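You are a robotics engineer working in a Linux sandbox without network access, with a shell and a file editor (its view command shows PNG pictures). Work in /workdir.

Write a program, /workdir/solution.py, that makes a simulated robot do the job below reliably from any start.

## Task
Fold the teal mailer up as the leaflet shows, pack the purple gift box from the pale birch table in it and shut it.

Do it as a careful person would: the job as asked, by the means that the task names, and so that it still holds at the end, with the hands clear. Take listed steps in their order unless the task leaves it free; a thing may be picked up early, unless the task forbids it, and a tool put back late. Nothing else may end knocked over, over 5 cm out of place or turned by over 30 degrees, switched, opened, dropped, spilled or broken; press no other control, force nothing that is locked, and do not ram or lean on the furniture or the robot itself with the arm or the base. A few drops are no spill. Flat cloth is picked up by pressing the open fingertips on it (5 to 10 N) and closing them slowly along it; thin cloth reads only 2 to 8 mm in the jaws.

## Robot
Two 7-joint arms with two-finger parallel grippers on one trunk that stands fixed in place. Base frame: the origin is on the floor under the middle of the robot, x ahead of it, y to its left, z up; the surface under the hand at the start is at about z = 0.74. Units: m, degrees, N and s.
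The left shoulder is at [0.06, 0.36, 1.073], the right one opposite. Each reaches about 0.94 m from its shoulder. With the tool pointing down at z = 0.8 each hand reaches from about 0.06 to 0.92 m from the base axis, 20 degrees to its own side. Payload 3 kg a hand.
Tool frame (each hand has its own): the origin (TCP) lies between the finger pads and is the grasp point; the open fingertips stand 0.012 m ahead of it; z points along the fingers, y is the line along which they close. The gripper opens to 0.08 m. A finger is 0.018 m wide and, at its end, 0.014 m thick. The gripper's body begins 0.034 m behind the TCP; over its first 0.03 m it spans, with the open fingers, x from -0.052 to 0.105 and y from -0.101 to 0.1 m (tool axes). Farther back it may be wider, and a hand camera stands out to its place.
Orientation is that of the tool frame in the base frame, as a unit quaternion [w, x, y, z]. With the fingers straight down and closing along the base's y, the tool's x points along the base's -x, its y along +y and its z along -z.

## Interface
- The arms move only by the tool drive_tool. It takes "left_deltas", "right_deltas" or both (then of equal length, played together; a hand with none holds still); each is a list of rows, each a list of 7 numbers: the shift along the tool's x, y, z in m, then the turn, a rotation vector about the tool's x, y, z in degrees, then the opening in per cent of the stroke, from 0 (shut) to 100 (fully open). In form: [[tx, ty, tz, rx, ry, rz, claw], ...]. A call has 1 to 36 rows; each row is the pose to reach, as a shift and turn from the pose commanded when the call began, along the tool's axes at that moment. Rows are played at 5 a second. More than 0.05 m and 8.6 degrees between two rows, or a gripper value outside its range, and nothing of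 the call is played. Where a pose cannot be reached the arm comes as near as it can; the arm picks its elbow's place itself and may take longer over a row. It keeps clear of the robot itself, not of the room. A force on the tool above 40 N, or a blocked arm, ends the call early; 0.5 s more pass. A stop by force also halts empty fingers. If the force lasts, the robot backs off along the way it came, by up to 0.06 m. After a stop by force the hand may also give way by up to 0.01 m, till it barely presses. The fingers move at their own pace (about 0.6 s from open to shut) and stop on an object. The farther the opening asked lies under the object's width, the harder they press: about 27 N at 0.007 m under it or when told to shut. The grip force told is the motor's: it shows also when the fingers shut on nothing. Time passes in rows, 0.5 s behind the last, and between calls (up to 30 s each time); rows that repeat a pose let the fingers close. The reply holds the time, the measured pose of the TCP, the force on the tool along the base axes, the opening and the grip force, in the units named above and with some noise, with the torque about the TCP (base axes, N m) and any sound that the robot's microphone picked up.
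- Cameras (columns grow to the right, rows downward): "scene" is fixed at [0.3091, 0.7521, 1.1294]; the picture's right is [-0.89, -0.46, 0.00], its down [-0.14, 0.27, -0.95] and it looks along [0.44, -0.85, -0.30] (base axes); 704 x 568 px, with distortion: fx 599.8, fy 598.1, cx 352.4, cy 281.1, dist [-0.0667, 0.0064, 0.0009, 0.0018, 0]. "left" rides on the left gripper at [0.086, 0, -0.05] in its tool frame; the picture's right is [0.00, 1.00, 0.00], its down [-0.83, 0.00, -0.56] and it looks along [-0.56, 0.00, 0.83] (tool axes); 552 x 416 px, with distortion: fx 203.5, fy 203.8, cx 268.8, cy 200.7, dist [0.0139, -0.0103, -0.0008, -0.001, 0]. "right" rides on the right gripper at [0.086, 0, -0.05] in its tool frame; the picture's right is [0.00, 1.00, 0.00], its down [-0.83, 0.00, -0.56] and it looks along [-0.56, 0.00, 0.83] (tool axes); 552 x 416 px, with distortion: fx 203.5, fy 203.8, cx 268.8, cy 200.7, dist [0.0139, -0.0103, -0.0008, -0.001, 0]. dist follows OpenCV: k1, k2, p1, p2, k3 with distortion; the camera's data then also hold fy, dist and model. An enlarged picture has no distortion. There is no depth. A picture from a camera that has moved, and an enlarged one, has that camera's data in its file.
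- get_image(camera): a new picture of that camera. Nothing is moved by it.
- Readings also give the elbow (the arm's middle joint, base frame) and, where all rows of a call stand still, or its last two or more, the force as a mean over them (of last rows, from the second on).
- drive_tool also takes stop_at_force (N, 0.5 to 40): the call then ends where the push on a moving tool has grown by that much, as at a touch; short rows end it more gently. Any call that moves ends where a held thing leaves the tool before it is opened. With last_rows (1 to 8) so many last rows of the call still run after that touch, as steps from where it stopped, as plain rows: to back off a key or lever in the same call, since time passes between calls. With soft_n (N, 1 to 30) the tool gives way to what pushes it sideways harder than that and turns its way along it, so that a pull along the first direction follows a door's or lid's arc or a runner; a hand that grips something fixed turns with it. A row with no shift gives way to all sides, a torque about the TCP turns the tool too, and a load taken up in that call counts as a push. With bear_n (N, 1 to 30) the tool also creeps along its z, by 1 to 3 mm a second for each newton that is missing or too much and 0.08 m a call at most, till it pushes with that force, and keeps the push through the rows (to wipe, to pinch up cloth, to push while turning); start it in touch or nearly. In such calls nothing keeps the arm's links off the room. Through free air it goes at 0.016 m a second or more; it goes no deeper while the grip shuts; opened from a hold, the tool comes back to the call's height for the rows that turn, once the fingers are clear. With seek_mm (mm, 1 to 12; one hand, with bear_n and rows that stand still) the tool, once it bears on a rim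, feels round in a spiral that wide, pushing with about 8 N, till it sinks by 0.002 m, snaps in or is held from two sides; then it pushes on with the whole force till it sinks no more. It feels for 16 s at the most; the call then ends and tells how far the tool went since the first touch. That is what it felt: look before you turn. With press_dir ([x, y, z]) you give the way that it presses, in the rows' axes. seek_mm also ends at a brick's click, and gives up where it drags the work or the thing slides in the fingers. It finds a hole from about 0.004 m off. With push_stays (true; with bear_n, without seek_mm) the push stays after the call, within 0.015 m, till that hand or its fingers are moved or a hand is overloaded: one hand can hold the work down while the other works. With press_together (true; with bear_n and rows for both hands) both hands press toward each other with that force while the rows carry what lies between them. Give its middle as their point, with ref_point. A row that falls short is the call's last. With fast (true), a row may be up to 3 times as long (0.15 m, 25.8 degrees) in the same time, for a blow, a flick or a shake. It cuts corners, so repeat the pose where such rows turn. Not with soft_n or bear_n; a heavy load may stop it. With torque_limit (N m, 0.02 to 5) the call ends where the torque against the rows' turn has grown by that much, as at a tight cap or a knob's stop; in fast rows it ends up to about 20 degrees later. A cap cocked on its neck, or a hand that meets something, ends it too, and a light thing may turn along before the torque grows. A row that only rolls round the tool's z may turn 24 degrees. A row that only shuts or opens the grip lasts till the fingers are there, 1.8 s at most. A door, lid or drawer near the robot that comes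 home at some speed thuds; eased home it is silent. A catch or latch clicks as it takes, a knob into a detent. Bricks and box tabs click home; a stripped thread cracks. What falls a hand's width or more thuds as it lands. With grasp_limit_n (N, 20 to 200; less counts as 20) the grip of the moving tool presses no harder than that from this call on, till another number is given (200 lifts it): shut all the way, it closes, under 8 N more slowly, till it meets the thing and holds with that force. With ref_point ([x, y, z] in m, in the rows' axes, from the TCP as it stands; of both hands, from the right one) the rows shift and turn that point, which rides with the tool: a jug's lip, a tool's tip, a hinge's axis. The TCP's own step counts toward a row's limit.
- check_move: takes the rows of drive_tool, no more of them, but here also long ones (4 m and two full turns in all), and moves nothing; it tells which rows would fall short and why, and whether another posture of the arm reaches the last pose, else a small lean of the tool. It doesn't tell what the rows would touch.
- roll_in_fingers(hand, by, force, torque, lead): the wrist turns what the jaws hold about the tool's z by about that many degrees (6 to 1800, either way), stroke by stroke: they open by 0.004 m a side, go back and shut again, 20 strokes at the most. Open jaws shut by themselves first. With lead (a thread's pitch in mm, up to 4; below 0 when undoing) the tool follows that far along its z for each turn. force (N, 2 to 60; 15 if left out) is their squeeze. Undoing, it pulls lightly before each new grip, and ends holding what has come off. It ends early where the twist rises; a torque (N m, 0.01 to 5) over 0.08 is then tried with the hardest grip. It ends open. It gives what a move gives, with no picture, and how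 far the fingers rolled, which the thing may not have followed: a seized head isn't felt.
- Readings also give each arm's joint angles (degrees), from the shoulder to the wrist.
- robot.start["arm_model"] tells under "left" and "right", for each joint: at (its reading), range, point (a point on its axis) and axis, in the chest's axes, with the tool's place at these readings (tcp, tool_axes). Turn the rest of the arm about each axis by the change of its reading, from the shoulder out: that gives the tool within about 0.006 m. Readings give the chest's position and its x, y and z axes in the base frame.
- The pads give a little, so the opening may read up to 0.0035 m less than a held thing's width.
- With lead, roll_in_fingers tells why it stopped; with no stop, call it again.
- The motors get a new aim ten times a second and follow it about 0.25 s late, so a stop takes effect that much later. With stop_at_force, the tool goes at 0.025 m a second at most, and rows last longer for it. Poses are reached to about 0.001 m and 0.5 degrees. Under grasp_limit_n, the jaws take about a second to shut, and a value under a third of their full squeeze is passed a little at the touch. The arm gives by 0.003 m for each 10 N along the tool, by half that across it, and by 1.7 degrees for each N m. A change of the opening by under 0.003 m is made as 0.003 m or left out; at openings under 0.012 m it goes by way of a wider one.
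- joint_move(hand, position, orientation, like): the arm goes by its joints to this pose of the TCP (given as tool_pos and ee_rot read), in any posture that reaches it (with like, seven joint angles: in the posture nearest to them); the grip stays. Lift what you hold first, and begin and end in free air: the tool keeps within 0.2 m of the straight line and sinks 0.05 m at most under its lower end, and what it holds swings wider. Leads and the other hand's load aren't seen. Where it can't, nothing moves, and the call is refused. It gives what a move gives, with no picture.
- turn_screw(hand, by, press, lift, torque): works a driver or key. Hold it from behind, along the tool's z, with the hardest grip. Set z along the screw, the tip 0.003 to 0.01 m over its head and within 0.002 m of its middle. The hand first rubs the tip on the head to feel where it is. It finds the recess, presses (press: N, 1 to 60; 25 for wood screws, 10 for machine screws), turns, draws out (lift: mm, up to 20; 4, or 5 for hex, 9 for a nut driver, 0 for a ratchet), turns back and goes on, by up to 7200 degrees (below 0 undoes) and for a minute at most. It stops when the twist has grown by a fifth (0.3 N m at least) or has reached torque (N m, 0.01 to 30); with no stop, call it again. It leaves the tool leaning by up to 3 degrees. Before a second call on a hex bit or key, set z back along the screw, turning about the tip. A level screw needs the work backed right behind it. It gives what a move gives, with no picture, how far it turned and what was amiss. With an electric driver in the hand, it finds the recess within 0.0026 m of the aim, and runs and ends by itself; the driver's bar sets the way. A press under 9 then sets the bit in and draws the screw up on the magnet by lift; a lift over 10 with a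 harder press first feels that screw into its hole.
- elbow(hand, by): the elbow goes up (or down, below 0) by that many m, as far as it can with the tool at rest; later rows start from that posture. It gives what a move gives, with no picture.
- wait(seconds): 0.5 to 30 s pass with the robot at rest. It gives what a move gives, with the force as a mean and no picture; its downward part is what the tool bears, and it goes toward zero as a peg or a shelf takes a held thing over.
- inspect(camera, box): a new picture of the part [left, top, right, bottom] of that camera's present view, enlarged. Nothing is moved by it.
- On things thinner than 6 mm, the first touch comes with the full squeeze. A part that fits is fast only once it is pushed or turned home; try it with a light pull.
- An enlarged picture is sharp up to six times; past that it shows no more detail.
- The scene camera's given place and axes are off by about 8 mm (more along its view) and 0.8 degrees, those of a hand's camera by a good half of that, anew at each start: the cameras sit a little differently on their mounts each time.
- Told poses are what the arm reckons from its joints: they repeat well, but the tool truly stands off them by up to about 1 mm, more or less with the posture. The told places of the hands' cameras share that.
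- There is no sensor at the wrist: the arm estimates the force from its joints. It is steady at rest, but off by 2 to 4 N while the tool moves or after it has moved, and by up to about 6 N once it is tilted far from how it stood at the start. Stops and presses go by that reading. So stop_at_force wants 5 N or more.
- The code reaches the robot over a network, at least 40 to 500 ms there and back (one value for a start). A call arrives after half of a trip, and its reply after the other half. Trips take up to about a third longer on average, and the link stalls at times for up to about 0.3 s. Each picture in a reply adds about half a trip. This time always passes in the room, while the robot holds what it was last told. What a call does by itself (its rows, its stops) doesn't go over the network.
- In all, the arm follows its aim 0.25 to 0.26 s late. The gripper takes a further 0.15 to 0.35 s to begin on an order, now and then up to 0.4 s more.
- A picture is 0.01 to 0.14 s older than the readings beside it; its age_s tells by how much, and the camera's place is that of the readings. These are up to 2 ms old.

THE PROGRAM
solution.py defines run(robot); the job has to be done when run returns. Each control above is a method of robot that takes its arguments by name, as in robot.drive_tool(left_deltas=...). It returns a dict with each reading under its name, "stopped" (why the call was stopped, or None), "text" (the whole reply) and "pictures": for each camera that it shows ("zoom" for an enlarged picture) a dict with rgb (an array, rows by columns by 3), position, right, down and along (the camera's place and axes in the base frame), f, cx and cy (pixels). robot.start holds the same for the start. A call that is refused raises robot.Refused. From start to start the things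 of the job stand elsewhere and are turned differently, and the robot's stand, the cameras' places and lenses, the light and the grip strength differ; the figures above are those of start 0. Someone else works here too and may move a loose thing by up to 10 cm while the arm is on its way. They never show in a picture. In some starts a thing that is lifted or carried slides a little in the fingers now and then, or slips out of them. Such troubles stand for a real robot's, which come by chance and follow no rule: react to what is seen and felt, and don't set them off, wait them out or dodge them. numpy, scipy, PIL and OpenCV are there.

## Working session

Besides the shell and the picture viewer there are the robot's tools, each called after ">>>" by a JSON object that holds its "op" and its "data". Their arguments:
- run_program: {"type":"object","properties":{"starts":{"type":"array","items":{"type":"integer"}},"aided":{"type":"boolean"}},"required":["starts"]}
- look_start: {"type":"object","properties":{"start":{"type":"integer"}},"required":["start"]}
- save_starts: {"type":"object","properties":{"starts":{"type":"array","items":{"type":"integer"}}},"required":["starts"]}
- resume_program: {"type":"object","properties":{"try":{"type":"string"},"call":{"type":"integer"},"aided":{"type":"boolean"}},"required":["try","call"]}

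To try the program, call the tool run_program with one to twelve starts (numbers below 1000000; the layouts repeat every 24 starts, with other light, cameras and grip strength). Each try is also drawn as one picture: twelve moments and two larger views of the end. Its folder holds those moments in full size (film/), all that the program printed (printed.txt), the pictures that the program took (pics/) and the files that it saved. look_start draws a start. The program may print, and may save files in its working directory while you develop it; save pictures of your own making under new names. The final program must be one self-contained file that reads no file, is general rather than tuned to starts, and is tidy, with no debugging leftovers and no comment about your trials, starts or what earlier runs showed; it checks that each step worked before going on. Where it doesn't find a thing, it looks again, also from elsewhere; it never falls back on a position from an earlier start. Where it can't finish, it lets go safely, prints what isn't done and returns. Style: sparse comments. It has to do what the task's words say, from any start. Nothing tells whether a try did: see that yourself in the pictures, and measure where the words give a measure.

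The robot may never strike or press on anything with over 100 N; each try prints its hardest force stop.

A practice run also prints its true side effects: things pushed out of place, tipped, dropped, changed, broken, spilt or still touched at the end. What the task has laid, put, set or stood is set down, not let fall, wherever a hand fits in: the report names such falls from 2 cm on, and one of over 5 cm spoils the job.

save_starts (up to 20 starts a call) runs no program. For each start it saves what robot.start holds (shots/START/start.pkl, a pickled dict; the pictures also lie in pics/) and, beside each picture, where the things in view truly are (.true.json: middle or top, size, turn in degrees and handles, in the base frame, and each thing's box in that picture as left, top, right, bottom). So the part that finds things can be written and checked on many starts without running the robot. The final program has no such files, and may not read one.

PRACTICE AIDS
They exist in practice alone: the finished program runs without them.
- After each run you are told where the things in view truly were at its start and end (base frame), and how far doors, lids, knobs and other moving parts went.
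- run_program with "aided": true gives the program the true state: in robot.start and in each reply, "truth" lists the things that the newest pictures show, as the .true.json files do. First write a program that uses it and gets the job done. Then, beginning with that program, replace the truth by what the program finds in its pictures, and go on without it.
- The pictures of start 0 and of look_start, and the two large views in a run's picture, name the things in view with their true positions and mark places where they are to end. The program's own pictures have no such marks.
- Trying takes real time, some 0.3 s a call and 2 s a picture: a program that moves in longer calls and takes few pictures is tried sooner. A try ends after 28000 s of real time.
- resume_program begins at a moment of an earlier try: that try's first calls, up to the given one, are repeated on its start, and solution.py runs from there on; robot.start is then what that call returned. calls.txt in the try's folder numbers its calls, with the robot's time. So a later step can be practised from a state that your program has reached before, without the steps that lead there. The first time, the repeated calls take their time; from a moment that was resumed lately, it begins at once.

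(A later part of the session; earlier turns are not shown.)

>>> {"op": "run_program", "data": {"starts": [0,1,5,6], "aided": true}}

```text
start 0: the program ran to its end; ended at 612 s after 282 calls; force stops 2, the hardest at 40 N; side effects: none; picture: runs/069_start0/film.png
truly, at the start (base frame, m): teal mailer middle [0.604, 0.042, 0.741], turned -89.0 degrees; gift box middle [0.67, -0.192, 0.75], turned -89.0 degrees; teal mailer inside top [0.608, 0.042, 0.742], turned -89.0 degrees; gift box middle [0.69, -0.28, 0.75], turned 3.0 degrees; teal mailer left inner wall middle [0.602, 0.198, 0.741], turned to 0.0 degrees (shut 90.0, open 0.0); teal mailer left wall top middle [0.602, 0.174, 0.741], turned to 0.0 degrees (shut 90.0, open 0.0); teal mailer right inner wall middle [0.605, -0.114, 0.741], turned to 0.0 degrees (shut 90.0, open 0.0); teal mailer left outer wall middle [0.603, 0.15, 0.741], turned to -0.0 degrees (shut 90.0, open 0.0); teal mailer right wall top middle [0.605, -0.091, 0.741], turned to 0.0 degrees (shut 90.0, open 0.0); teal mailer left back ear middle [0.674, 0.147, 0.741], turned to 0.0 degrees (shut 90.0, open 0.0); teal mailer left front ear middle [0.531, 0.146, 0.741], turned to -0.0 degrees (shut 90.0, open 0.0); teal mailer right outer wall middle [0.605, -0.066, 0.741], turned to -0.0 degrees (shut 90.0, open 0.0); gift box middle [0.69, 0.4, 0.75], turned 5.0 degrees; teal mailer right front ear middle [0.533, -0.064, 0.741], turned to -0.0 degrees (shut 90.0, open 0.0); teal mailer right back ear middle [0.676, -0.063, 0.741], turned to 0.0 degrees (shut 90.0, open 0.0); teal mailer left lid wing middle [0.75, 0.136, 0.741], turned to 0.0 degrees (shut 90.0, open 0.0)
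truly, at the end (base frame, m): teal mailer middle [0.377, -0.094, 0.072], turned -59.0 degrees; gift box middle [0.551, -0.384, 0.75], turned -89.0 degrees; teal mailer inside top [0.374, -0.096, 0.074], turned -59.0 degrees; gift box middle [0.69, -0.28, 0.75], turned 3.0 degrees; gift box middle [0.69, 0.4, 0.75], turned 5.0 degrees
truly, parts that move: teal mailer left inner wall turns from 90 (shut) to 0 (open) degrees: 0 at the start, 0 to 123.8 on the way, 63.7 at the end; teal mailer left wall top turns from 90 (shut) to 0 (open) degrees: 0 at the start, -0.2 to 75.1 on the way, 36.4 at the end; teal mailer right inner wall turns from 90 (shut) to 0 (open) degrees: 0 at the start, 0 to 104.2 on the way, 54.3 at the end; teal mailer left outer wall turns from 90 (shut) to 0 (open) degrees: -0 at the start, -0 to 92.1 on the way, 47.4 at the end; teal mailer right wall top turns from 90 (shut) to 0 (open) degrees: 0 at the start, -0.2 to 98 on the way, 49.9 at the end; teal mailer left back ear turns from 90 (shut) to 0 (open) degrees: 0 at the start, 0 to 143.5 on the way, 84.3 at the end; teal mailer left front ear turns from 90 (shut) to 0 (open) degrees: -0 at the start, -10.6 to 141 on the way, 83.2 at the end; teal mailer right outer wall turns from 90 (shut) to 0 (open) degrees: -0 at the start, -0 to 90 on the way, 44.6 at the end
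Setback while trying to lock the right side: stopped in row 5 (right hand): the force on the tool passed its limit at 40 N (the readings are from after the stop); the commanded pose is now the measured one
Setback while trying to lock the left side: stopped in row 1 (right hand): the force on the tool passed its limit at 40 N (the readings are from after the stop); the commanded pose is now the measured one
Not finished: the mailer was lost from sight. 282

start 1: the program ran to its end; ended at 802 s after 330 calls; force stops 0; side effects: none; picture: runs/069_start1/film.png
truly, at the start (base frame, m): teal mailer middle [0.751, 0.249, 0.741], turned 45.0 degrees; gift box middle [0.746, -0.054, 0.75], turned -58.0 degrees; teal mailer inside top [0.748, 0.252, 0.742], turned 45.0 degrees; gift box middle [0.79, -0.18, 0.75], turned 3.0 degrees; teal mailer tuck flap middle [0.601, 0.402, 0.741], turned to -0.0 degrees (shut 90.0, open 0.0); teal mailer left lid wing middle [0.581, 0.289, 0.741], turned to 0.0 degrees (shut 90.0, open 0.0); teal mailer lid middle [0.65, 0.352, 0.741], turned to -0.0 degrees (shut 90.0, open 0.0); teal mailer left back ear middle [0.626, 0.226, 0.741], turned to 0.0 degrees (shut 90.0, open 0.0); teal mailer right lid wing middle [0.714, 0.42, 0.741], turned to 0.0 degrees (shut 90.0, open 0.0); teal mailer back wall middle [0.7, 0.301, 0.741], turned to -0.0 degrees (shut 90.0, open 0.0); teal mailer left front ear middle [0.726, 0.125, 0.741], turned to -0.0 degrees (shut 90.0, open 0.0); teal mailer left inner wall middle [0.64, 0.14, 0.741], turned to 0.0 degrees (shut 90.0, open 0.0); teal mailer left outer wall middle [0.674, 0.173, 0.741], turned to -0.0 degrees (shut 90.0, open 0.0); teal mailer right back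 ear middle [0.776, 0.374, 0.741], turned to 0.0 degrees (shut 90.0, open 0.0); teal mailer left wall top middle [0.657, 0.156, 0.741], turned to 0.0 degrees (shut 90.0, open 0.0); gift box middle [0.79, 0.5, 0.75], turned 5.0 degrees
truly, at the end (base frame, m): teal mailer middle [0.634, -0.017, 0.741], turned -87.0 degrees; gift box middle [0.634, -0.016, 0.752], turned -87.0 degrees; teal mailer inside top [0.638, -0.017, 0.742], turned -87.0 degrees; teal mailer right wall top middle [0.639, -0.101, 0.785], turned to 93.7 degrees (shut 90.0, open 0.0); teal mailer left wall top middle [0.63, 0.066, 0.785], turned to 93.4 degrees (shut 90.0, open 0.0); teal mailer right outer wall middle [0.639, -0.103, 0.763], turned to 89.4 degrees (shut 90.0, open 0.0); teal mailer right lid wing middle [0.637, -0.094, 0.767], turned to 94.6 degrees (shut 90.0, open 0.0); teal mailer right inner wall middle [0.639, -0.098, 0.763], turned to 85.3 degrees (shut 90.0, open 0.0); teal mailer left outer wall middle [0.63, 0.068, 0.763], turned to 89.4 degrees (shut 90.0, open 0.0); teal mailer left inner wall middle [0.63, 0.063, 0.763], turned to 85.6 degrees (shut 90.0, open 0.0); teal mailer left lid wing middle [0.629, 0.056, 0.768], turned to 103.4 degrees (shut 90.0, open 0.0); gift box middle [0.79, -0.18, 0.75], turned 3.0 degrees; teal mailer lid middle [0.635, -0.017, 0.783], turned to 91.5 degrees (shut 90.0, open 0.0); teal mailer front wall middle [0.583, -0.02, 0.763], turned to 89.4 degrees (shut 90.0, open 0.0); teal mailer tuck flap middle [0.585, -0.02, 0.762], turned to 87.9 degrees (shut 90.0, open 0.0); teal mailer back wall middle [0.685, -0.015, 0.763], turned to 90.9 degrees (shut 90.0, open 0.0)
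truly, parts that move: teal mailer tuck flap turns from 90 (shut) to 0 (open) degrees: -0 at the start, -0 to 128.2 on the way, 87.9 at the end; teal mailer left lid wing turns from 90 (shut) to 0 (open) degrees: 0 at the start, -14 to 172 on the way, 103.4 at the end; teal mailer lid turns from 90 (shut) to 0 (open) degrees: -0 at the start, -65 to 91.5 on the way, 91.5 at the end; teal mailer left back ear turns from 90 (shut) to 0 (open) degrees: 0 at the start, 0 to 143.6 on the way, 89.4 at the end; teal mailer right lid wing turns from 90 (shut) to 0 (open) degrees: 0 at the start, -0.3 to 172 on the way, 94.6 at the end; teal mailer back wall turns from 90 (shut) to 0 (open) degrees: -0 at the start, -0 to 136.4 on the way, 90.9 at the end; teal mailer left front ear turns from 90 (shut) to 0 (open) degrees: -0 at the start, -5.2 to 144.6 on the way, 89.4 at the end; teal mailer left inner wall turns from 90 (shut) to 0 (open) degrees: 0 at the start, 0 to 102.3 on the way, 85.6 at the end
Done 330 799.5

start 5: the program ran to its end; ended at 925 s after 364 calls; force stops 1, the hardest at 40 N; side effects: none; picture: runs/069_start5/film.png
truly, at the start (base frame, m): teal mailer middle [0.633, 0.043, 0.741], turned -97.0 degrees; gift box middle [0.748, -0.186, 0.75], turned 98.0 degrees; teal mailer inside top [0.637, 0.043, 0.742], turned -97.0 degrees; teal mailer left inner wall middle [0.654, 0.198, 0.741], turned to 0.0 degrees (shut 90.0, open 0.0); teal mailer left wall top middle [0.65, 0.174, 0.741], turned to 0.0 degrees (shut 90.0, open 0.0); teal mailer left outer wall middle [0.647, 0.15, 0.741], turned to -0.0 degrees (shut 90.0, open 0.0); gift box middle [0.69, 0.35, 0.75], turned 5.0 degrees; teal mailer left front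 ear middle [0.576, 0.157, 0.741], turned to -0.0 degrees (shut 90.0, open 0.0); teal mailer left back ear middle [0.718, 0.138, 0.741], turned to 0.0 degrees (shut 90.0, open 0.0); teal mailer right inner wall middle [0.613, -0.111, 0.741], turned to 0.0 degrees (shut 90.0, open 0.0); gift box middle [0.69, -0.33, 0.75], turned 3.0 degrees; teal mailer left lid wing middle [0.791, 0.116, 0.741], turned to 0.0 degrees (shut 90.0, open 0.0); teal mailer front wall middle [0.561, 0.053, 0.741], turned to 0.0 degrees (shut 90.0, open 0.0); teal mailer right wall top middle [0.616, -0.088, 0.741], turned to 0.0 degrees (shut 90.0, open 0.0); teal mailer back wall middle [0.706, 0.034, 0.741], turned to -0.0 degrees (shut 90.0, open 0.0); teal mailer right front ear middle [0.549, -0.052, 0.741], turned to -0.0 degrees (shut 90.0, open 0.0)
truly, at the end (base frame, m): teal mailer middle [0.577, -0.021, 0.741], turned -87.0 degrees; gift box middle [0.578, -0.02, 0.752], turned 92.0 degrees; teal mailer inside top [0.581, -0.021, 0.742], turned -87.0 degrees; teal mailer right wall top middle [0.581, -0.104, 0.785], turned to 88.9 degrees (shut 90.0, open 0.0); teal mailer right outer wall middle [0.581, -0.107, 0.763], turned to 89.4 degrees (shut 90.0, open 0.0); teal mailer right lid wing middle [0.579, -0.097, 0.767], turned to 95.5 degrees (shut 90.0, open 0.0); teal mailer right inner wall middle [0.581, -0.102, 0.764], turned to 90.2 degrees (shut 90.0, open 0.0); teal mailer left wall top middle [0.573, 0.063, 0.785], turned to 91.2 degrees (shut 90.0, open 0.0); teal mailer left outer wall middle [0.573, 0.065, 0.763], turned to 89.4 degrees (shut 90.0, open 0.0); teal mailer left inner wall middle [0.573, 0.06, 0.764], turned to 87.9 degrees (shut 90.0, open 0.0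); teal mailer left lid wing middle [0.572, 0.053, 0.768], turned to 103.4 degrees (shut 90.0, open 0.0); gift box middle [0.69, -0.33, 0.75], turned 3.0 degrees; teal mailer lid middle [0.577, -0.021, 0.783], turned to 91.2 degrees (shut 90.0, open 0.0); gift box middle [0.69, 0.35, 0.75], turned 5.0 degrees; teal mailer front wall middle [0.526, -0.023, 0.763], turned to 89.4 degrees (shut 90.0, open 0.0); teal mailer tuck flap middle [0.528, -0.023, 0.762], turned to 88.2 degrees (shut 90.0, open 0.0)
truly, parts that move: teal mailer left inner wall turns from 90 (shut) to 0 (open) degrees: 0 at the start, 0 to 103.2 on the way, 87.9 at the end; teal mailer left wall top turns from 90 (shut) to 0 (open) degrees: 0 at the start, -0.2 to 99.2 on the way, 91.2 at the end; teal mailer left outer wall turns from 90 (shut) to 0 (open) degrees: -0 at the start, -0 to 90.6 on the way, 89.4 at the end; teal mailer left front ear turns from 90 (shut) to 0 (open) degrees: -0 at the start, -10 to 143.4 on the way, 89.4 at the end; teal mailer left back ear turns from 90 (shut) to 0 (open) degrees: 0 at the start, 0 to 142.8 on the way, 89.4 at the end; teal mailer right inner wall turns from 90 (shut) to 0 (open) degrees: 0 at the start, 0 to 106.9 on the way, 90.2 at the end; teal mailer left lid wing turns from 90 (shut) to 0 (open) degrees: 0 at the start, -9.7 to 172 on the way, 103.4 at the end; teal mailer front wall turns from 90 (shut) to 0 (open) degrees: 0 at the start, 0 to 142.3 on the way, 89.4 at the end
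Setback while trying to put the gift box aside: stopped in row 7 (right hand): the held thing left the tool; the commanded pose is now the measured one
Setback while trying to lock the right side: stopped in row 1 (right hand): the force on the tool passed its limit at 40 N (the readings are from after the stop); the commanded pose is now the measured one
Done 364 921.5

start 6: the program ran to its end; ended at 673 s after 282 calls; force stops 0; side effects: none; picture: runs/069_start6/film.png
truly, at the start (base frame, m): teal mailer middle [0.649, 0.255, 0.741], turned 0.0 degrees; gift box middle [0.568, -0.061, 0.75], turned -17.0 degrees; teal mailer inside top [0.649, 0.259, 0.742], turned 0.0 degrees; gift box middle [0.69, -0.13, 0.75], turned 3.0 degrees; teal mailer left lid wing middle [0.557, 0.403, 0.741], turned to 0.0 degrees (shut 90.0, open 0.0); teal mailer left back ear middle [0.545, 0.327, 0.741], turned to 0.0 degrees (shut 90.0, open 0.0); teal mailer left inner wall middle [0.493, 0.256, 0.741], turned to -0.0 degrees (shut 90.0, open 0.0); teal mailer left wall top middle [0.517, 0.255, 0.741], turned to -0.0 degrees (shut 90.0, open 0.0); teal mailer left outer wall middle [0.541, 0.255, 0.741], turned to -0.0 degrees (shut 90.0, open 0.0); teal mailer front wall middle [0.649, 0.182, 0.741], turned to 0.0 degrees (shut 90.0, open 0.0); teal mailer lid middle [0.65, 0.4, 0.741], turned to -0.0 degrees (shut 90.0, open 0.0); teal mailer tuck flap middle [0.65, 0.469, 0.741], turned to -0.0 degrees (shut 90.0, open 0.0); teal mailer left front ear middle [0.544, 0.184, 0.741], turned to -0.0 degrees (shut 90.0, open 0.0); teal mailer back wall middle [0.65, 0.328, 0.741], turned to -0.0 degrees (shut 90.0, open 0.0); teal mailer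 right front ear middle [0.754, 0.183, 0.741], turned to -0.0 degrees (shut 90.0, open 0.0); gift box middle [0.69, 0.55, 0.75], turned 5.0 degrees
truly, at the end (base frame, m): teal mailer middle [0.583, 0.038, 0.741], turned -86.0 degrees; gift box middle [0.582, 0.035, 0.752], turned -86.0 degrees; teal mailer inside top [0.587, 0.038, 0.742], turned -86.0 degrees; teal mailer right wall top middle [0.589, -0.046, 0.785], turned to 90.9 degrees (shut 90.0, open 0.0); teal mailer right lid wing middle [0.585, -0.039, 0.777], turned to 93.8 degrees (shut 90.0, open 0.0); teal mailer left wall top middle [0.576, 0.121, 0.785], turned to 87.3 degrees (shut 90.0, open 0.0); teal mailer right outer wall middle [0.589, -0.048, 0.763], turned to 89.4 degrees (shut 90.0, open 0.0); teal mailer right inner wall middle [0.589, -0.043, 0.764], turned to 88.2 degrees (shut 90.0, open 0.0); teal mailer left lid wing middle [0.573, 0.111, 0.778], turned to 103.5 degrees (shut 90.0, open 0.0); teal mailer left outer wall middle [0.576, 0.123, 0.763], turned to 89.4 degrees (shut 90.0, open 0.0); gift box middle [0.69, -0.13, 0.75], turned 3.0 degrees; teal mailer lid middle [0.584, 0.038, 0.792], turned to 80.5 degrees (shut 90.0, open 0.0); teal mailer tuck flap middle [0.534, 0.034, 0.781], turned to 97.2 degrees (shut 90.0, open 0.0); teal mailer front wall middle [0.532, 0.034, 0.763], turned to 89.5 degrees (shut 90.0, open 0.0); teal mailer back wall middle [0.633, 0.041, 0.763], turned to 91.0 degrees (shut 90.0, open 0.0); gift box middle [0.69, 0.55, 0.75], turned 5.0 degrees
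truly, parts that move: teal mailer left lid wing turns from 90 (shut) to 0 (open) degrees: 0 at the start, -11.7 to 172 on the way, 103.5 at the end; teal mailer left back ear turns from 90 (shut) to 0 (open) degrees: 0 at the start, 0 to 144.1 on the way, 89.4 at the end; teal mailer left inner wall turns from 90 (shut) to 0 (open) degrees: -0 at the start, -0 to 91.9 on the way, 91.8 at the end; teal mailer left wall top turns from 90 (shut) to 0 (open) degrees: -0 at the start, -0.2 to 99.6 on the way, 87.3 at the end; teal mailer left outer wall turns from 90 (shut) to 0 (open) degrees: -0 at the start, -0.1 to 90.6 on the way, 89.4 at the end; teal mailer front wall turns from 90 (shut) to 0 (open) degrees: 0 at the start, 0 to 141.8 on the way, 89.5 at the end; teal mailer lid turns from 90 (shut) to 0 (open) degrees: -0 at the start, -65.4 to 83.7 on the way, 80.5 at the end; teal mailer tuck flap turns from 90 (shut) to 0 (open) degrees: -0 at the start, -0 to 127.9 on the way, 97.2 at the end
Done 282 671.5
```

```bash
cd /workdir; python3 dev/brief.py 069 "raise the right" | cut -c1-250; grep -A22 "== lock the right" runs/069_start0/log.txt | sed 's/STATE.*//; s/ q=\[[^]]*\]//g' | cut -c1-230
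```

```text
#### 069_start0 Setback while trying to lock the right side: stopped in row 5 (right hand): the force on the tool passed its limit at 40 N (the readings are from after the stop); the commanded pose is now the measured one | Setback while trying to lo
raise the right side @141: [18 0.96 (-0.1,0.2,-0.4) ro=40/42]
lock the right side @149: !passed its limit#161 [19 0.94 (0.0,0.2,-0.6) lid=-25/-37 rfe=89/89 rbe=90/89 ro=89/90 rt=74/89 ri=104/89]
move the mailer @173: [20 0.96 (1.4,0.9,0.6) ]
raise the left side @182: [21 0.97 (2.8,-0.2,1.3) lo=40/41 rfe=84/89 rbe=84/89 ro=52/90 rt=52/89 ri=60/89]
lock the left side @192: !passed its limit#206 !thud#211 [22 0.74/0.80/0.93 (24.9,13.4,-14.8) fro=84/89 bac=70/89 lid=-24/-48 lfe=83/89 lo=50/108 lt=39/89 li=71/89 ri=52/89] Fmax=21
move the mailer @235: [23 0.74/0.89 (139.2,-22.7,179.5) fro=79/89 li=64/89 rfe=75/89 ro=41/90] !thud#259 [LOST24 0.00/0.50/0.49 (215.2,107.3,140.5) ]
#### 069_start1 Done 330 799.5
raise the right side @138: [17 0.96 (-0.2,-0.4,-0.3) ro=40/42]
lock the right side @147: CLICK#181 [18 0.95 (-0.1,-0.1,-0.3) lid=-25/-28 rfe=89/89 rbe=89/89 ro=89/89 rt=94/89 ri=85/89] Fmax=25
move the mailer @190: [19 0.95 (1.2,-0.1,0.1) ]
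raise the left side @199: [20 0.95 (1.2,0.1,0.0) lo=40/42]
lock the left side @209: CLICK#222 [21 0.94 (0.9,0.2,-0.1) lid=-24/-24 lbe=89/89 lo=89/90 lt=94/89 li=86/89] Fmax=18
move the mailer @230: [22 0.95 (0.8,-0.3,-0.5) lfe=89/89]
bend the wings @239: [23 0.96 (1.7,0.5,-0.2) fro=90/89 bac=89/89 lw=21/24 rw=22/24]
fold the right wing @248: [24 0.96 (1.2,0.4,-0.1) lid=-23/-20 rw=95/95]
fold the left wing and @261: [25 0.95 (0.2,0.1,0.1) lid=-5/-2 tuc=74/74 lw=104/105] Fmax=20
pack the gift box @282: <g26 -0,-1,-0> [27 0.94 (0.7,0.3,0.2) tuc=59/58] <g28 -1,-0,0>
shut the lid @302: [29 0.92 (-0.7,0.3,-0.2) lid=74/75] [30 0.94 (0.4,-0.6,0.1) ] Fmax=27
#### 069_start5 Setback while trying to put the gift box aside: stopped in row 7 (right hand): the held thing left the tool; the commanded pose is now the measured one | Setback while trying to lock the right side: stopped in row 1 (right hand): the 
raise the right side @156: [22 0.96 (-0.4,-0.1,0.2) ro=41/42]
lock the right side @165: !passed its limit#178 [23 0.96 (5.4,-0.4,1.7) rfe=84/89 ro=52/74 rt=50/89 ri=60/89] CLICK#206 [24 0.96 (0.1,0.4,0.2) lid=-26/-28 rfe=89/89 rbe=89/89 ro=89/89 rt=89/89 ri=90/89] Fmax=21
move the mailer @214: [25 0.94 (0.5,1.0,0.2) ]
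raise the left side @223: [26 0.95 (-0.2,0.9,0.1) lo=40/41]
lock the left side @232: CLICK#246 [27 0.95 (0.2,0.9,0.2) lbe=89/89 lo=89/89 lt=91/89 li=88/89] Fmax=23
move the mailer @256: [28 0.95 (0.7,0.9,-0.1) lfe=89/89]
bend the wings @265: [29 0.97 (1.0,0.5,-0.2) fro=90/89 lid=-23/-21 lw=21/23 rw=22/24]
fold the right wing @277: [30 0.96 (1.0,1.2,-0.4) rw=96/96]
fold the left wing and @292: [31 0.94 (0.3,0.7,0.2) lid=-9/-6 tuc=74/72 lw=104/103] Fmax=19
pack the gift box @315: <g32 -1,1,0> <g33 -1,1,0> [34 0.93 (0.2,-0.2,-0.4) tuc=59/58] <g35 -0,-0,-2>
shut the lid @337: [36 0.91 (-0.7,0.3,0.1) lid=73/75 tuc=100/95] [37 0.93 (-0.4,0.5,-0.2) ] Fmax=26
#### 069_start6 Done 282 671.5
raise the right side @124: [15 0.96 (-0.5,-1.7,0.2) ro=40/42]
lock the right side @133: CLICK#144 [16 0.94 (0.2,-1.6,0.6) lid=-24/-27 rfe=89/89 rbe=89/89 ro=89/90 rt=91/89 ri=88/89] Fmax=21
move the mailer @154: [17 0.95 (-0.2,-1.0,0.5) ]
raise the left side @163: [18 0.95 (0.0,-0.1,0.5) lo=40/42]
lock the left side @172: CLICK#177 [19 0.95 (-0.2,-0.8,-0.3) lbe=89/89 lo=89/89 lt=87/89 li=92/89]
move the mailer @188: [20 0.96 (0.7,-1.4,0.2) lfe=89/89]
bend the wings @197: [21 0.96 (0.2,-1.5,0.4) fro=90/89 lid=-22/-21 lw=22/23 rw=22/24]
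fold the right wing @209: [22 0.96 (-0.0,-1.2,-0.1) rw=94/94]
fold the left wing and @225: [23 0.94 (0.2,-1.8,0.2) lid=-8/-6 tuc=73/71 lw=104/102]
pack the gift box @248: <g24 1,2,0> [25 0.93 (-0.3,-1.4,0.4) tuc=58/57] <g26 1,-1,0>
shut the lid @268: [27 0.93 (-0.5,-1.5,0.5) ] Fmax=25
== lock the right side (call 149, t=362.7) 
#150 t=367.8 drive n=15 l p=[0.5216 0.0905 0.8056] F=[-0.6, 0.3, -0.6] w=0.0799 g=0.1 
#151 t=369.4 drive n=5 l p=[0.5212 0.0906 0.7971] F=[0.0, 1.7, 3.7] w=0.0799 g=0.2 
#152 t=371.8 drive n=8 l p=[0.5222 0.0907 0.7925] F=[0.0, 1.1, 11.9] w=0.0533 g=0.1 
#153 t=376.0 drive n=18 r p=[ 0.4761 -0.2126  0.7818] F=[0.1, -1.1, 0.7] w=0.0303 g=0.0 
#154 t=382.8 drive n=31 r p=[ 0.4946 -0.0746  0.7883] F=[0.5, 0.9, 1.7] w=0.0303 g=0.0 
#155 t=387.3 drive n=21 r p=[ 0.4959 -0.0831  0.7637] F=[-0.6, 0.2, 0.2] w=0.0126 g=0.6 stopped in row 18 (right hand): the held thing left the tool; the commanded pose is now the measured one
#156 t=388.8 drive n=4 l p=[0.5221 0.0902 0.7922] F=[0.8, 0.6, 12.7] w=0.0533 g=0.1 r p=[ 0.4976 -0.0837  0.7663] F=[-0.2, 0.3, -0.5] w=0.0126 g=0.8 
   probe r z=0.026 o=0.013  F=[-0.2  0.3 -0.5] z=0.0263 w=0.0126 o/t/i=89.0/79.0/93.1 end=(-10.5,3.5) fr=88.6 ba=83.0
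#158 t=390.8 drive n=4 r p=[ 0.4971 -0.0848  0.7664] F=[0.5, 0.4, -2.5] w=0.0078 g=1.8 stopped in row 4 (right hand): the held thing left the tool; the commanded pose is now the measured one
#159 t=391.8 drive n=2 l p=[0.5221 0.0905 0.7923] F=[1.1, 1.4, 10.3] w=0.0533 g=0.0 r p=[ 0.4978 -0.0847  0.7662] F=[-1.6, -1.9, 0.6] w=0.0078 g=2.7 
   probe r z=0.026 o=0.008  F=[-1.6 -1.9  0.6] z=0.0262 w=0.0078 o/t/i=90.0/73.9/103.7 end=(-6.3,3.3) fr=88.1 ba=83.1
#161 t=393.5 drive n=8 r p=[ 0.4991 -0.0847  0.7606] F=[1.2, -1.6, 0.7] w=0.0078 g=2.4 stopped in row 5 (right hand): the force on the tool passed its limit at 40 N (the readings are from after the stop); the commanded pose is now
#162 t=395.3 drive n=6 l p=[0.5224 0.0909 0.7925] F=[0.6, 1.3, 14.1] w=0.0529 g=0.1 r p=[ 0.4989 -0.0847  0.7607] F=[0.5, -0.2, 1.2] w=0.02 g=0.0 
#163 t=396.8 drive n=5 r p=[ 0.4799 -0.083   0.8066] F=[1.5, 0.3, -2.0] w=0.02 g=0.0 
#164 t=399.7 drive n=6 l p=[0.5225 0.0915 0.7931] F=[0.9, 1.8, 0.2] w=0.0648 g=0.0 
#165 t=401.2 drive n=5 l p=[0.525  0.1191 0.8274] F=[1.1, 0.7, -1.0] w=0.0648 g=0.0 
#166 t=404.8 drive n=15 l p=[0.5198 0.2497 1.039 ] F=[-1.5, -0.6, -0.9] w=0.0795 g=0.0 r p=[ 0.5177 -0.2501  1.04  ] F=[0.1, 0.0, 0.1] w=0.0799 g=0.0 
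#167 t=405.9 joint n=0 l p=[0.5196 0.2502 1.0399] F=[1.3, 1.4, 1.5] w=0.0795 g=0.1 
#168 t=411.6 joint n=0 r p=[ 0.5193 -0.2495  1.04  ] F=[-0.3, 0.5, -2.3] w=0.0799 g=0.1 
   look obs19 0.94 true=(0.51,-0.002,-99.0) err=(0.0,0.2,-0.6) lid=-25/-37 lfe=83/84 lbe=84/87 rfe=89/89 rbe=90/89 ro=89/90 rt=74/89 ri=104/89
== move the mailer (call 173, t=411.6) 
#174 t=417.5 drive n=18 l p=[ 0.4539 -0.0231  0.767 ] F=[0.5, 0.6, 0.4] w=0.0363 g=0.2 
```

```bash
cd /workdir; for r in 069_start6 069_start1 068_start2; do grep -A14 "== shut the lid" runs/$r/log.txt | sed 's/ q=\[[^]]*\]//g; s/STATE.*\(.back.: [0-9.]*\), \(.lid.: [-0-9.]*\), \(.tuck.: [0-9.]*\).*/\1 \2 \3/' | cut -c1-200; done; python3 dev/obs.py 4 400 069_start6:27,25 069_start1:29 069_start5:36
```

```text
== shut the lid (call 268, t=630.9) 'back': 89.0 'lid': -33.4766 'tuck': 57.10847
#269 t=636.6 drive n=14 l p=[0.5583 0.1295 0.8005] F=[0.4, 0.2, -1.4] w=0.0 g=22.4 
#270 t=638.4 drive n=6 l p=[0.5585 0.1286 0.7966] F=[-1.1, 0.2, 18.5] w=0.0 g=23.1 
#271 t=641.9 drive n=14 r p=[0.6721 0.0255 0.8645] F=[0.9, -0.7, 0.8] w=0.0746 g=0.1 
#272 t=647.7 drive n=26 r p=[0.5442 0.0134 0.8413] F=[2.1, -0.7, 0.1] w=0.0746 g=0.1 
#273 t=655.0 drive n=31 r p=[0.5522 0.0146 0.8121] F=[-0.1, -0.1, 2.6] w=0.0307 g=1.3 
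#274 t=657.2 drive n=8 r p=[0.5395 0.0133 0.8107] F=[4.0, 0.0, 2.9] w=0.0605 g=0.9 
#275 t=660.2 drive n=12 r p=[0.5389 0.0135 0.8041] F=[-0.6, -4.5, 24.3] w=0.0602 g=0.1 
#276 t=667.8 wait n=0 l p=[0.5583 0.1297 0.7948] F=[0.6, 2.2, 13.4] w=0.0 g=22.3 r p=[0.5391 0.0135 0.8032] F=[-0.3, -4.9, 23.4] w=0.0602 g=0.2 
#277 t=671.5 drive n=12 l p=[0.5188 0.3006 1.0401] F=[-1.2, 0.9, -1.1] w=0.08 g=0.0 r p=[ 0.5192 -0.1995  1.0399] F=[1.0, 1.4, -0.8] w=0.08 g=0.1 
   look obs27 0.93 true=(0.583,0.038,-86.0) err=(-0.5,-1.5,0.5) lfe=89/89 lbe=89/89 lw=104/102 lo=89/89 lt=87/89 li=92/89 rfe=89/89 rbe=89/89 rw=94/94 ro=89/90 rt=91/89 ri=88/89
== shut the lid (call 302, t=717.5) 'back': 89.0 'lid': -33.43047 'tuck': 57.66657
#303 t=724.2 drive n=14 l p=[0.6089 0.0789 0.8012] F=[0.9, -0.1, 0.9] w=0.0 g=17.6 
#304 t=726.0 drive n=6 l p=[0.6093 0.0782 0.7974] F=[0.3, 0.5, 17.4] w=0.0 g=17.5 
#305 t=729.5 drive n=14 r p=[ 0.7221 -0.0246  0.8643] F=[-0.3, -0.1, 2.9] w=0.075 g=0.0 
#306 t=735.6 drive n=26 r p=[ 0.5946 -0.0359  0.8417] F=[0.6, -0.8, 3.4] w=0.075 g=0.1 
#307 t=743.0 drive n=31 r p=[ 0.6022 -0.0354  0.8122] F=[-2.1, -0.2, 4.2] w=0.0318 g=2.2 
#308 t=745.2 drive n=8 r p=[ 0.5897 -0.036   0.8104] F=[1.1, -1.7, 2.8] w=0.0609 g=0.2 
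#309 t=748.3 drive n=12 r p=[ 0.5898 -0.0358  0.8043] F=[-4.3, -6.8, 26.1] w=0.0597 g=0.1 
#310 t=756.0 wait n=0 l p=[0.6092 0.0792 0.7955] F=[-0.6, 0.9, 13.0] w=0.0 g=17.1 r p=[ 0.5897 -0.036   0.803 ] F=[-3.1, -5.6, 23.8] w=0.06 g=0.1 
#311 t=759.2 drive n=12 l p=[0.6199 0.2494 1.0396] F=[0.9, -1.1, -0.2] w=0.0801 g=0.1 r p=[ 0.6199 -0.2495  1.0401] F=[-0.1, 1.9, 2.3] w=0.0801 g=0.1 
   look obs29 0.92 true=(0.632,-0.016,-86.0) err=(-0.7,0.3,-0.2) lid=74/75 lfe=89/89 lbe=89/89 lw=104/105 lo=89/90 lt=93/89 li=86/89 rfe=89/89 rbe=89/89 rw=95/95 ro=89/89 rt=94/89 ri=85/89
#317 t=765.0 drive n=14 l p=[0.6077 0.0761 0.801 ] F=[0.5, 1.0, 1.3] w=0.0 g=14.8 
#318 t=766.8 drive n=6 l p=[0.6084 0.0762 0.7964] F=[0.1, 2.8, 16.4] w=0.0 g=14.5 
#319 t=770.3 drive n=14 r p=[ 0.5773 -0.0389  0.8216] F=[0.5, -0.4, 2.8] w=0.075 g=0.2 
#320 t=776.4 drive n=27 r p=[ 0.5904 -0.0382  0.8408] F=[-1.8, 0.5, -0.9] w=0.075 g=0.0 
== shut the lid (call 295, t=689.7) 'back': 89.0 'lid': -33.26454 'tuck': 53.63341
#296 t=695.9 drive n=14 l p=[0.5559 0.0876 0.8014] F=[0.9, -0.8, -2.3] w=0.0 g=24.5 
#297 t=697.7 drive n=6 l p=[0.5562 0.0868 0.7956] F=[0.7, 0.4, 14.6] w=0.0 g=24.9 
#298 t=701.4 drive n=15 r p=[ 0.6728 -0.0176  0.8651] F=[1.4, -0.9, 4.3] w=0.0747 g=0.1 
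#299 t=707.3 drive n=26 r p=[ 0.5455 -0.0284  0.8414] F=[1.2, -2.0, 2.9] w=0.0747 g=0.0 
#300 t=714.2 drive n=31 r p=[ 0.5523 -0.028   0.8125] F=[0.2, -3.2, 2.8] w=0.0318 g=3.1 
#301 t=716.4 drive n=8 r p=[ 0.5394 -0.0288  0.8101] F=[1.8, -1.2, 2.5] w=0.06 g=1.0 
#302 t=719.4 drive n=12 r p=[ 0.5391 -0.0294  0.7951] F=[-1.1, -3.6, 8.6] w=0.0597 g=0.1 
#303 t=727.0 wait n=0 l p=[0.5561 0.0869 0.7948] F=[1.5, 1.8, 12.6] w=0.0 g=24.8 r p=[ 0.5391 -0.0293  0.7951] F=[-0.9, -3.4, 8.7] w=0.0597 g=0.2 
#304 t=730.1 drive n=12 l p=[0.5186 0.2497 1.0401] F=[0.2, -0.4, -1.8] w=0.0801 g=0.1 r p=[ 0.5193 -0.2497  1.0404] F=[1.5, -0.8, 0.9] w=0.0798 g=0.1 
   look obs32 0.92 true=(0.583,-0.007,-86.0) err=(0.6,-0.5,0.2) lfe=89/89 lbe=89/89 lw=103/102 lo=89/90 lt=90/89 li=88/89 rfe=89/89 rbe=89/89 rw=95/92 ro=89/89 rt=90/89 ri=89/89
```

View /workdir/tmp/m.png

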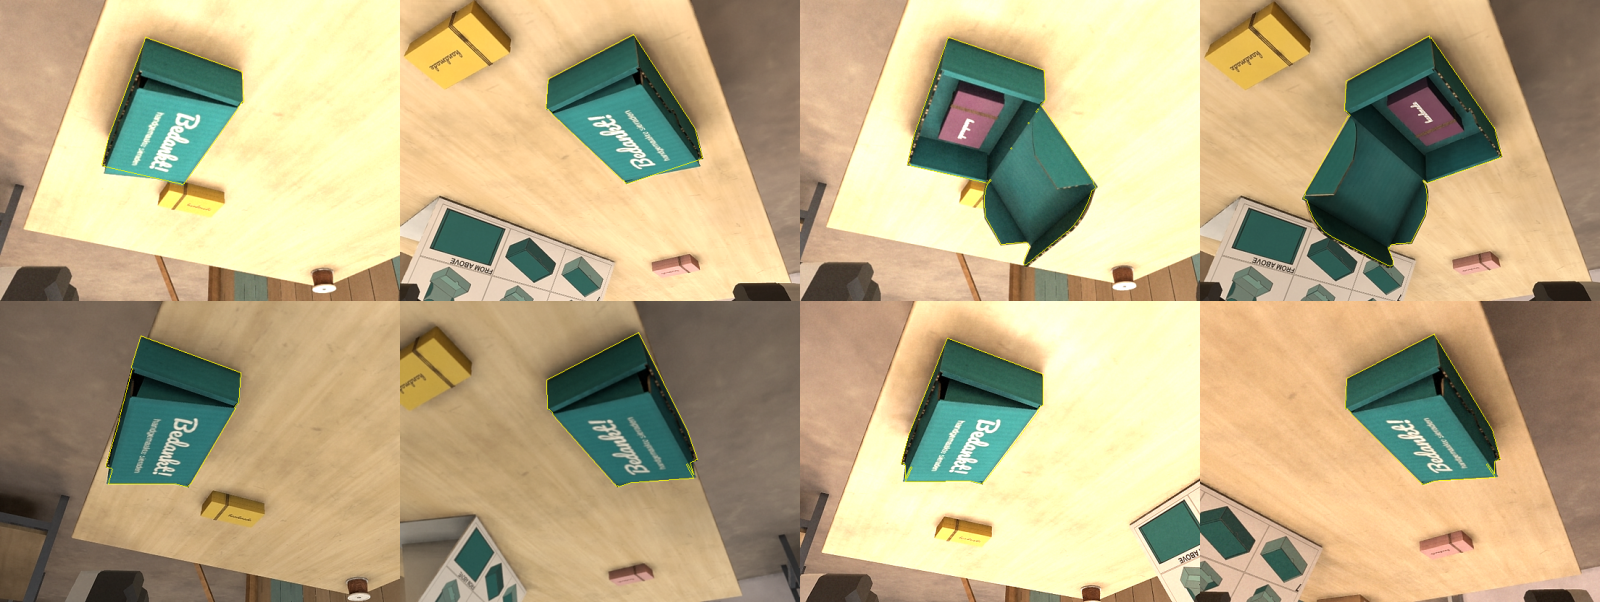

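```bash
cd /workdir; for s in 1 5 6; do echo start $s; grep -h "probe\|passed its" runs/069_start$s/log.txt | sed 's/ q=\[[^]]*\]//g; s/ fr=.*//; s/probe//' | cut -c1-130; done; cat dev/mkres.py; cat dev/res.py | cut -c1-200; cat dev/x.py
```

```text
start 1
    r z=0.026 o=0.013  F=[-4.9  4.7  7.7] z=0.0289 w=0.0159 o/t/i=89.0/98.1/64.4 end=(-17.6,3.6)
    r z=0.026 o=0.008  F=[-6.8 -0.9  8.5] z=0.0291 w=0.0111 o/t/i=90.5/76.6/94.7 end=(-11.1,3.5)
    r z=0.013 o=0.008  F=[-3.  -1.8 18.9] z=0.0203 w=0.0099 o/t/i=90.2/74.3/100.6 end=(-8.4,3.4)
    r z=0.013 o=0  F=[-3.3 -4.1 19.7] z=0.0205 w=0.009 o/t/i=89.5/74.6/101.7 end=(-7.3,3.4)
    r z=0.024 o=0.01  F=[-0.9 -0.1 -0.2] z=0.0236 w=0.0099 o/t/i=89.4/74.0/102.5 end=(-7.1,3.5)
    r z=0.012 o=0.01  F=[-2.2 -3.3 20.3] z=0.0202 w=0.0108 o/t/i=90.2/74.8/101.2 end=(-7.6,3.3)
    r z=0.012 o=0  F=[-1.5 -4.3 20.1] z=0.0203 w=0.0087 o/t/i=89.4/74.7/101.9 end=(-7.1,3.4)
    r z=0.026 o=0.013  F=[-0.3  0.8 -0.7] z=0.0266 w=0.0135 o/t/i=89.4/74.1/103.2 end=(-6.5,3.4)
    r z=0.026 o=0.008  F=[-1.4 -1.6 -0.1] z=0.0264 w=0.0081 o/t/i=90.5/73.2/104.5 end=(-6.2,3.3)
    r z=0.013 o=0.008  F=[-2.5 -4.2 19.5] z=0.0202 w=0.0084 o/t/i=90.3/73.6/104.2 end=(-6.2,3.3)
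    r z=0.013 o=0  F=[-2.2 -4.2 19.8] z=0.0202 w=0.0084 o/t/i=90.3/73.6/104.2 end=(-6.2,3.3)
    r z=0.024 o=0.01  F=[-0.9 -1.1  1. ] z=0.0239 w=0.0105 o/t/i=89.4/74.1/103.5 end=(-6.3,3.4)
    r z=0.012 o=0.01  F=[-2.8 -3.  21. ] z=0.0202 w=0.0108 o/t/i=89.7/75.1/102.2 end=(-6.6,3.3)
    r z=0.012 o=0  F=[-4.5 -7.4 23.2] z=0.0203 w=0.0075 o/t/i=89.5/74.6/103.9 end=(-5.6,3.3)
    r z=0.026 o=0.013 CLICK F=[-0.4  0.5  0.7] z=0.0264 w=0.0135 o/t/i=89.3/93.9/85.2 end=(-5.4,1.8)
    l z=0.026 o=0.013  F=[-4.  -2.4  7.5] z=0.0290 w=0.0159 o/t/i=89.0/99.6/62.4 end=(-17.9,3.6)
    l z=0.026 o=0.008  F=[-1.3 -0.2  3.9] z=0.0274 w=0.0093 o/t/i=90.4/73.7/101.3 end=(-8.3,3.4)
    l z=0.013 o=0.008  F=[-1.6  4.  17.5] z=0.0202 w=0.0096 o/t/i=90.2/73.8/101.9 end=(-7.8,3.4)
    l z=0.013 o=0  F=[-1.7  5.  17.6] z=0.0200 w=0.0066 o/t/i=90.1/78.3/102.2 end=(-4.2,2.9)
    l z=0.024 o=0.01 CLICK F=[0.3 0.2 0. ] z=0.0241 w=0.0093 o/t/i=89.4/93.5/85.6 end=(-5.4,1.8)
start 5
    r z=0.026 o=0.013  F=[-0.3  2.  -0.1] z=0.0260 w=0.0134 o/t/i=89.1/72.8/99.5 end=(-10.2,3.9)
    r z=0.026 o=0.008  F=[-0.4 -2.3  0. ] z=0.0262 w=0.0076 o/t/i=90.5/72.4/105.9 end=(-5.8,3.4)
    r z=0.013 o=0.008  F=[-1.4 -3.8 20.6] z=0.0201 w=0.008 o/t/i=90.1/73.8/104.2 end=(-6.0,3.3)
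#178 t=465.5 drive n=4 r p=[ 0.4983 -0.0825  0.7605] F=[-0.1, -1.8, 1.8] w=0.0062 g=28.8 stopped in row 1 (right hand): the force 
    r z=0.026 o=0.013  F=[0.3 0.7 0.3] z=0.0257 w=0.0134 o/t/i=89.4/71.4/104.3 end=(-7.7,3.7)
    r z=0.026 o=0.008  F=[ 0.3  0.6 -0.1] z=0.0257 w=0.0089 o/t/i=89.7/72.0/106.8 end=(-5.4,3.5)
    r z=0.013 o=0.008  F=[-0.7 -1.4 20.8] z=0.0203 w=0.0086 o/t/i=89.8/74.3/104.0 end=(-5.8,3.3)
    r z=0.013 o=0  F=[-0.4 -2.3 19.6] z=0.0196 w=0.0067 o/t/i=89.7/82.7/97.9 end=(-4.2,2.6)
    r z=0.024 o=0.01  F=[ 2.   0.8 -0.3] z=0.0238 w=0.0094 o/t/i=89.4/82.7/96.3 end=(-5.4,2.7)
    r z=0.012 o=0.01 CLICK F=[-0.5 -1.7 19.3] z=0.0191 w=0.0095 o/t/i=90.1/88.2/90.8 end=(-5.5,2.1)
    l z=0.026 o=0.013  F=[-3.7 -1.4  1.5] z=0.0265 w=0.0138 o/t/i=89.1/78.2/94.4 end=(-10.1,3.5)
    l z=0.026 o=0.008  F=[-1.   2.9  1.6] z=0.0262 w=0.0084 o/t/i=89.4/74.7/102.4 end=(-6.7,3.4)
    l z=0.013 o=0.008  F=[-2.6  6.7 21.2] z=0.0203 w=0.0088 o/t/i=90.3/74.5/102.8 end=(-6.6,3.3)
    l z=0.013 o=0  F=[-1.8  8.5 21.8] z=0.0202 w=0.0065 o/t/i=90.1/77.4/103.1 end=(-4.2,3.0)
    l z=0.024 o=0.01 CLICK F=[-1.3  0.6 -0.2] z=0.0240 w=0.0091 o/t/i=89.4/91.2/87.8 end=(-5.4,2.0)
start 6
    r z=0.026 o=0.013  F=[-0.3  1.3  1. ] z=0.0257 w=0.0122 o/t/i=89.1/77.6/95.4 end=(-9.8,3.5)
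    r z=0.026 o=0.008  F=[-1.2 -1.9  1.6] z=0.0260 w=0.0064 o/t/i=90.1/72.5/107.8 end=(-4.3,3.4)
    r z=0.013 o=0.008 CLICK F=[ 0.5 -6.7 20.2] z=0.0193 w=0.0077 o/t/i=90.6/91.3/87.7 end=(-5.5,1.8)
    l z=0.026 o=0.013 CLICK F=[-1.1  0.4 -1.7] z=0.0265 w=0.0128 o/t/i=89.4/87.1/91.9 end=(-5.4,2.3)
"""python3 dev/mkres.py RUN 'step text' -> dev/res.py with restore(job); prints the call number"""
import sys,re
line=[l for l in open(f'/workdir/runs/{sys.argv[1]}/log.txt') if l.startswith('== '+sys.argv[2])][int(sys.argv[3]) if len(sys.argv)>3 else 0]
st,sn=re.search(r'STATE (\{.*\}) STATION (\[.*\])',line).groups()
open('/workdir/dev/res.py','w').write(f'''
def restore(job):
    job.state.update({st}); s = {sn}
    job.station, job.parking = Frame(*s[:3]), Frame(*s[3:]); job.room = lambda p: 1.0
    job.gift = dict(zip(PLACE, s[3:]))
def probe(job, tag, keys, cams=("left", "right")):
    job.robot.truth.clear()
    for c in cams: job.robot.get_image(camera=c)
    T = job.true_state(); log("   probe", tag, *[f"{{abbr(k)}}={{T[k]:.0f}}" for k in keys if k in T], "at", [T.get(k) for k in PLACE])
''')
print(re.search(r'call (\d+)',line)[1])

def restore(job):
    job.state.update({'front': 89.0, 'back': 89.0, 'lid': -34.46041, 'tuck': 74.72754, 'left front ear': 89.0, 'left back ear': 89.0, 'left wing': 101.78187, 'left outer': 89.10473, 'left top': 89.0, 
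    job.station, job.parking = Frame(*s[:3]), Frame(*s[3:]); job.room = lambda p: 1.0
    job.gift = dict(zip(PLACE, s[3:]))
def probe(job, tag, keys, cams=("left", "right")):
    job.robot.truth.clear()
    for c in cams: job.robot.get_image(camera=c)
    T = job.true_state(); log("   probe", tag, *[f"{abbr(k)}={T[k]:.0f}" for k in keys if k in T], "at", [T.get(k) for k in PLACE])
K = ["front", "back", "lid", "tuck", "left wing", "right wing"]
def pr(job, tag, cams=("right", "scene")):
    job.robot.truth.clear()
    for c in cams: job.robot.get_image(camera=c)
    T = job.true_state(); log(f"   probe {tag} t={job.robot.t} F={job.arms.force('right')} z={job.arms.measured('right')[0][2]-TABLE:.4f}", *[f"{abbr(k)}={T[k]}" for k in K if k in T], "at", [T.get(k) for k in PLACE])
def main(job):
    restore(job)
    hinge = LID_HINGE + X * 0.02
    def on_lid(angle, radius=0.07): return hinge + lid_way(angle) * radius + lid_way(angle - 90) * CARD / 2
    pause = job.arms.pause; job.arms.pause = lambda s: pause(0.5)
    job.close(0); pr(job, "pressed")
    def test(tag):
        job.play("right", [behind_lid(on_lid(a), 0, 0.06) for a in np.linspace(93, 80, 8)]); pr(job, tag + " 80")
    for a, r in ((96, 0.07), (99, 0.07), (96, 0.09), (99, 0.09), (94, 0.04)):
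        job.play("right", [behind_lid(on_lid(b, r), 0, 0.06) for b in np.linspace(80, a, 10)] + [behind_lid(on_lid(a, r), 0, 0.06)] * 5); pr(job, f"press {a} {r}")
        job.play("right", [behind_lid(on_lid(b, r), 0, 0.06) for b in np.linspace(93, 80, 8)]); pr(job, "   let up to 80")
```

```bash
cd /workdir; grep -A48 "== lock the right" runs/069_start1/log.txt | tail -42 | grep -v probe | sed 's/ q=\[[^]]*\]//g; s/l p=.* r p=/+ r p=/; s/the commanded.*//' | cut -c1-170; python3 dev/mkres.py 069_start6 "shut the lid"
```

```text
#155 t=404.8 drive n=4 r p=[ 0.5982 -0.0831  0.7691] F=[-6.8, -0.9, 8.5] w=0.0111 g=7.9 
#157 t=407.3 drive n=8 r p=[ 0.5994 -0.0838  0.7603] F=[-3.0, -1.8, 18.9] w=0.0099 g=5.5 
#159 t=409.3 drive n=4 r p=[ 0.5993 -0.0845  0.7605] F=[-3.3, -4.1, 19.7] w=0.009 g=19.9 
#161 t=411.6 drive n=7 r p=[ 0.5983 -0.084   0.7636] F=[-0.9, -0.1, -0.2] w=0.0099 g=0.8 
#163 t=414.1 drive n=7 r p=[ 0.5995 -0.0835  0.7602] F=[-2.2, -3.3, 20.3] w=0.0108 g=2.6 
#165 t=416.2 drive n=4 r p=[ 0.5993 -0.0846  0.7603] F=[-1.5, -4.3, 20.1] w=0.0087 g=22.1 
#167 t=418.7 drive n=8 r p=[ 0.5986 -0.083   0.7666] F=[-0.3, 0.8, -0.7] w=0.0135 g=0.1 
#169 t=420.7 drive n=4 r p=[ 0.5984 -0.0839  0.7664] F=[-1.4, -1.6, -0.1] w=0.0081 g=1.8 
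#171 t=423.2 drive n=8 r p=[ 0.5989 -0.0838  0.7602] F=[-2.5, -4.2, 19.5] w=0.0084 g=2.7 
#173 t=429.7 drive n=4 r p=[ 0.5989 -0.0838  0.7602] F=[-2.2, -4.2, 19.8] w=0.0084 g=3.2 
#175 t=432.0 drive n=7 r p=[ 0.5987 -0.083   0.7639] F=[-0.9, -1.1, 1.0] w=0.0105 g=0.6 
#177 t=434.3 drive n=7 r p=[ 0.5985 -0.0827  0.7602] F=[-2.8, -3.0, 21.0] w=0.0108 g=1.1 
#179 t=436.5 drive n=4 r p=[ 0.5984 -0.0843  0.7603] F=[-4.5, -7.4, 23.2] w=0.0075 g=21.9 
#181 t=439.0 drive n=8 r p=[ 0.5986 -0.0831  0.7664] F=[-0.4, 0.5, 0.7] w=0.0135 g=0.0 heard: click
#183 t=441.5 drive n=6 r p=[ 0.5985 -0.0831  0.7665] F=[-0.4, 0.5, 0.7] w=0.0294 g=0.1 
#184 t=446.1 drive n=16 + r p=[ 0.62   -0.2488  1.0398] F=[0.9, 0.4, 1.8] w=0.0795 g=0.0 
#185 t=447.6 joint n=0 l p=[0.6204 0.2498 1.0394] F=[-0.9, 0.5, 0.6] w=0.0801 g=0.1 
   look obs18 0.95 true=(0.615,-0.003,-99.0) err=(-0.1,-0.1,-0.3) lid=-25/-28 lfe=85/84 lbe=84/95 rfe=89/89 rbe=89/89 ro=89/89 rt=94/89 ri=85/89
== move the mailer (call 190, t=447.6) STATE {'front': 89.0, 'back': 89.0, 'lid': -27.6231, 'left front ear': 84.0, 'left back ear': 95.39201, 'right front ear': 89.0, 'r
#191 t=454.2 drive n=18 l p=[ 0.5592 -0.0247  0.7671] F=[1.1, 0.1, 1.8] w=0.0357 g=0.1 
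#192 t=456.5 drive n=6 l p=[ 0.5592 -0.0248  0.7671] F=[1.2, 0.1, 2.1] w=0.0018 g=21.8 
#193 t=458.2 drive n=5 l p=[ 0.5627 -0.036   0.767 ] F=[-0.3, 1.4, 0.1] w=0.0018 g=22.2 
#194 t=460.4 drive n=6 l p=[ 0.5626 -0.0361  0.767 ] F=[-0.3, 1.2, -0.1] w=0.036 g=0.1 
#195 t=464.9 drive n=15 + r p=[ 0.6197 -0.2502  1.0399] F=[1.9, 1.5, 0.8] w=0.0795 g=0.0 
   look obs19 0.95 true=(0.609,0.0,-83.0) err=(1.2,-0.1,0.1) lid=-25/-26 lfe=85/84 lbe=84/95 rfe=89/89 rbe=89/89 ro=89/89 rt=94/89 ri=85/89
== raise the left side (call 199, t=464.9) STATE {'front': 89.0, 'back': 89.0, 'lid': -26.41676, 'left front ear': 84.0, 'left back ear': 95.39201, 'right front ear': 89.
#200 t=471.3 drive n=18 r p=[ 0.6132 -0.0403  0.7592] F=[-0.4, -2.2, -0.7] w=0.0177 g=0.0 
268
```

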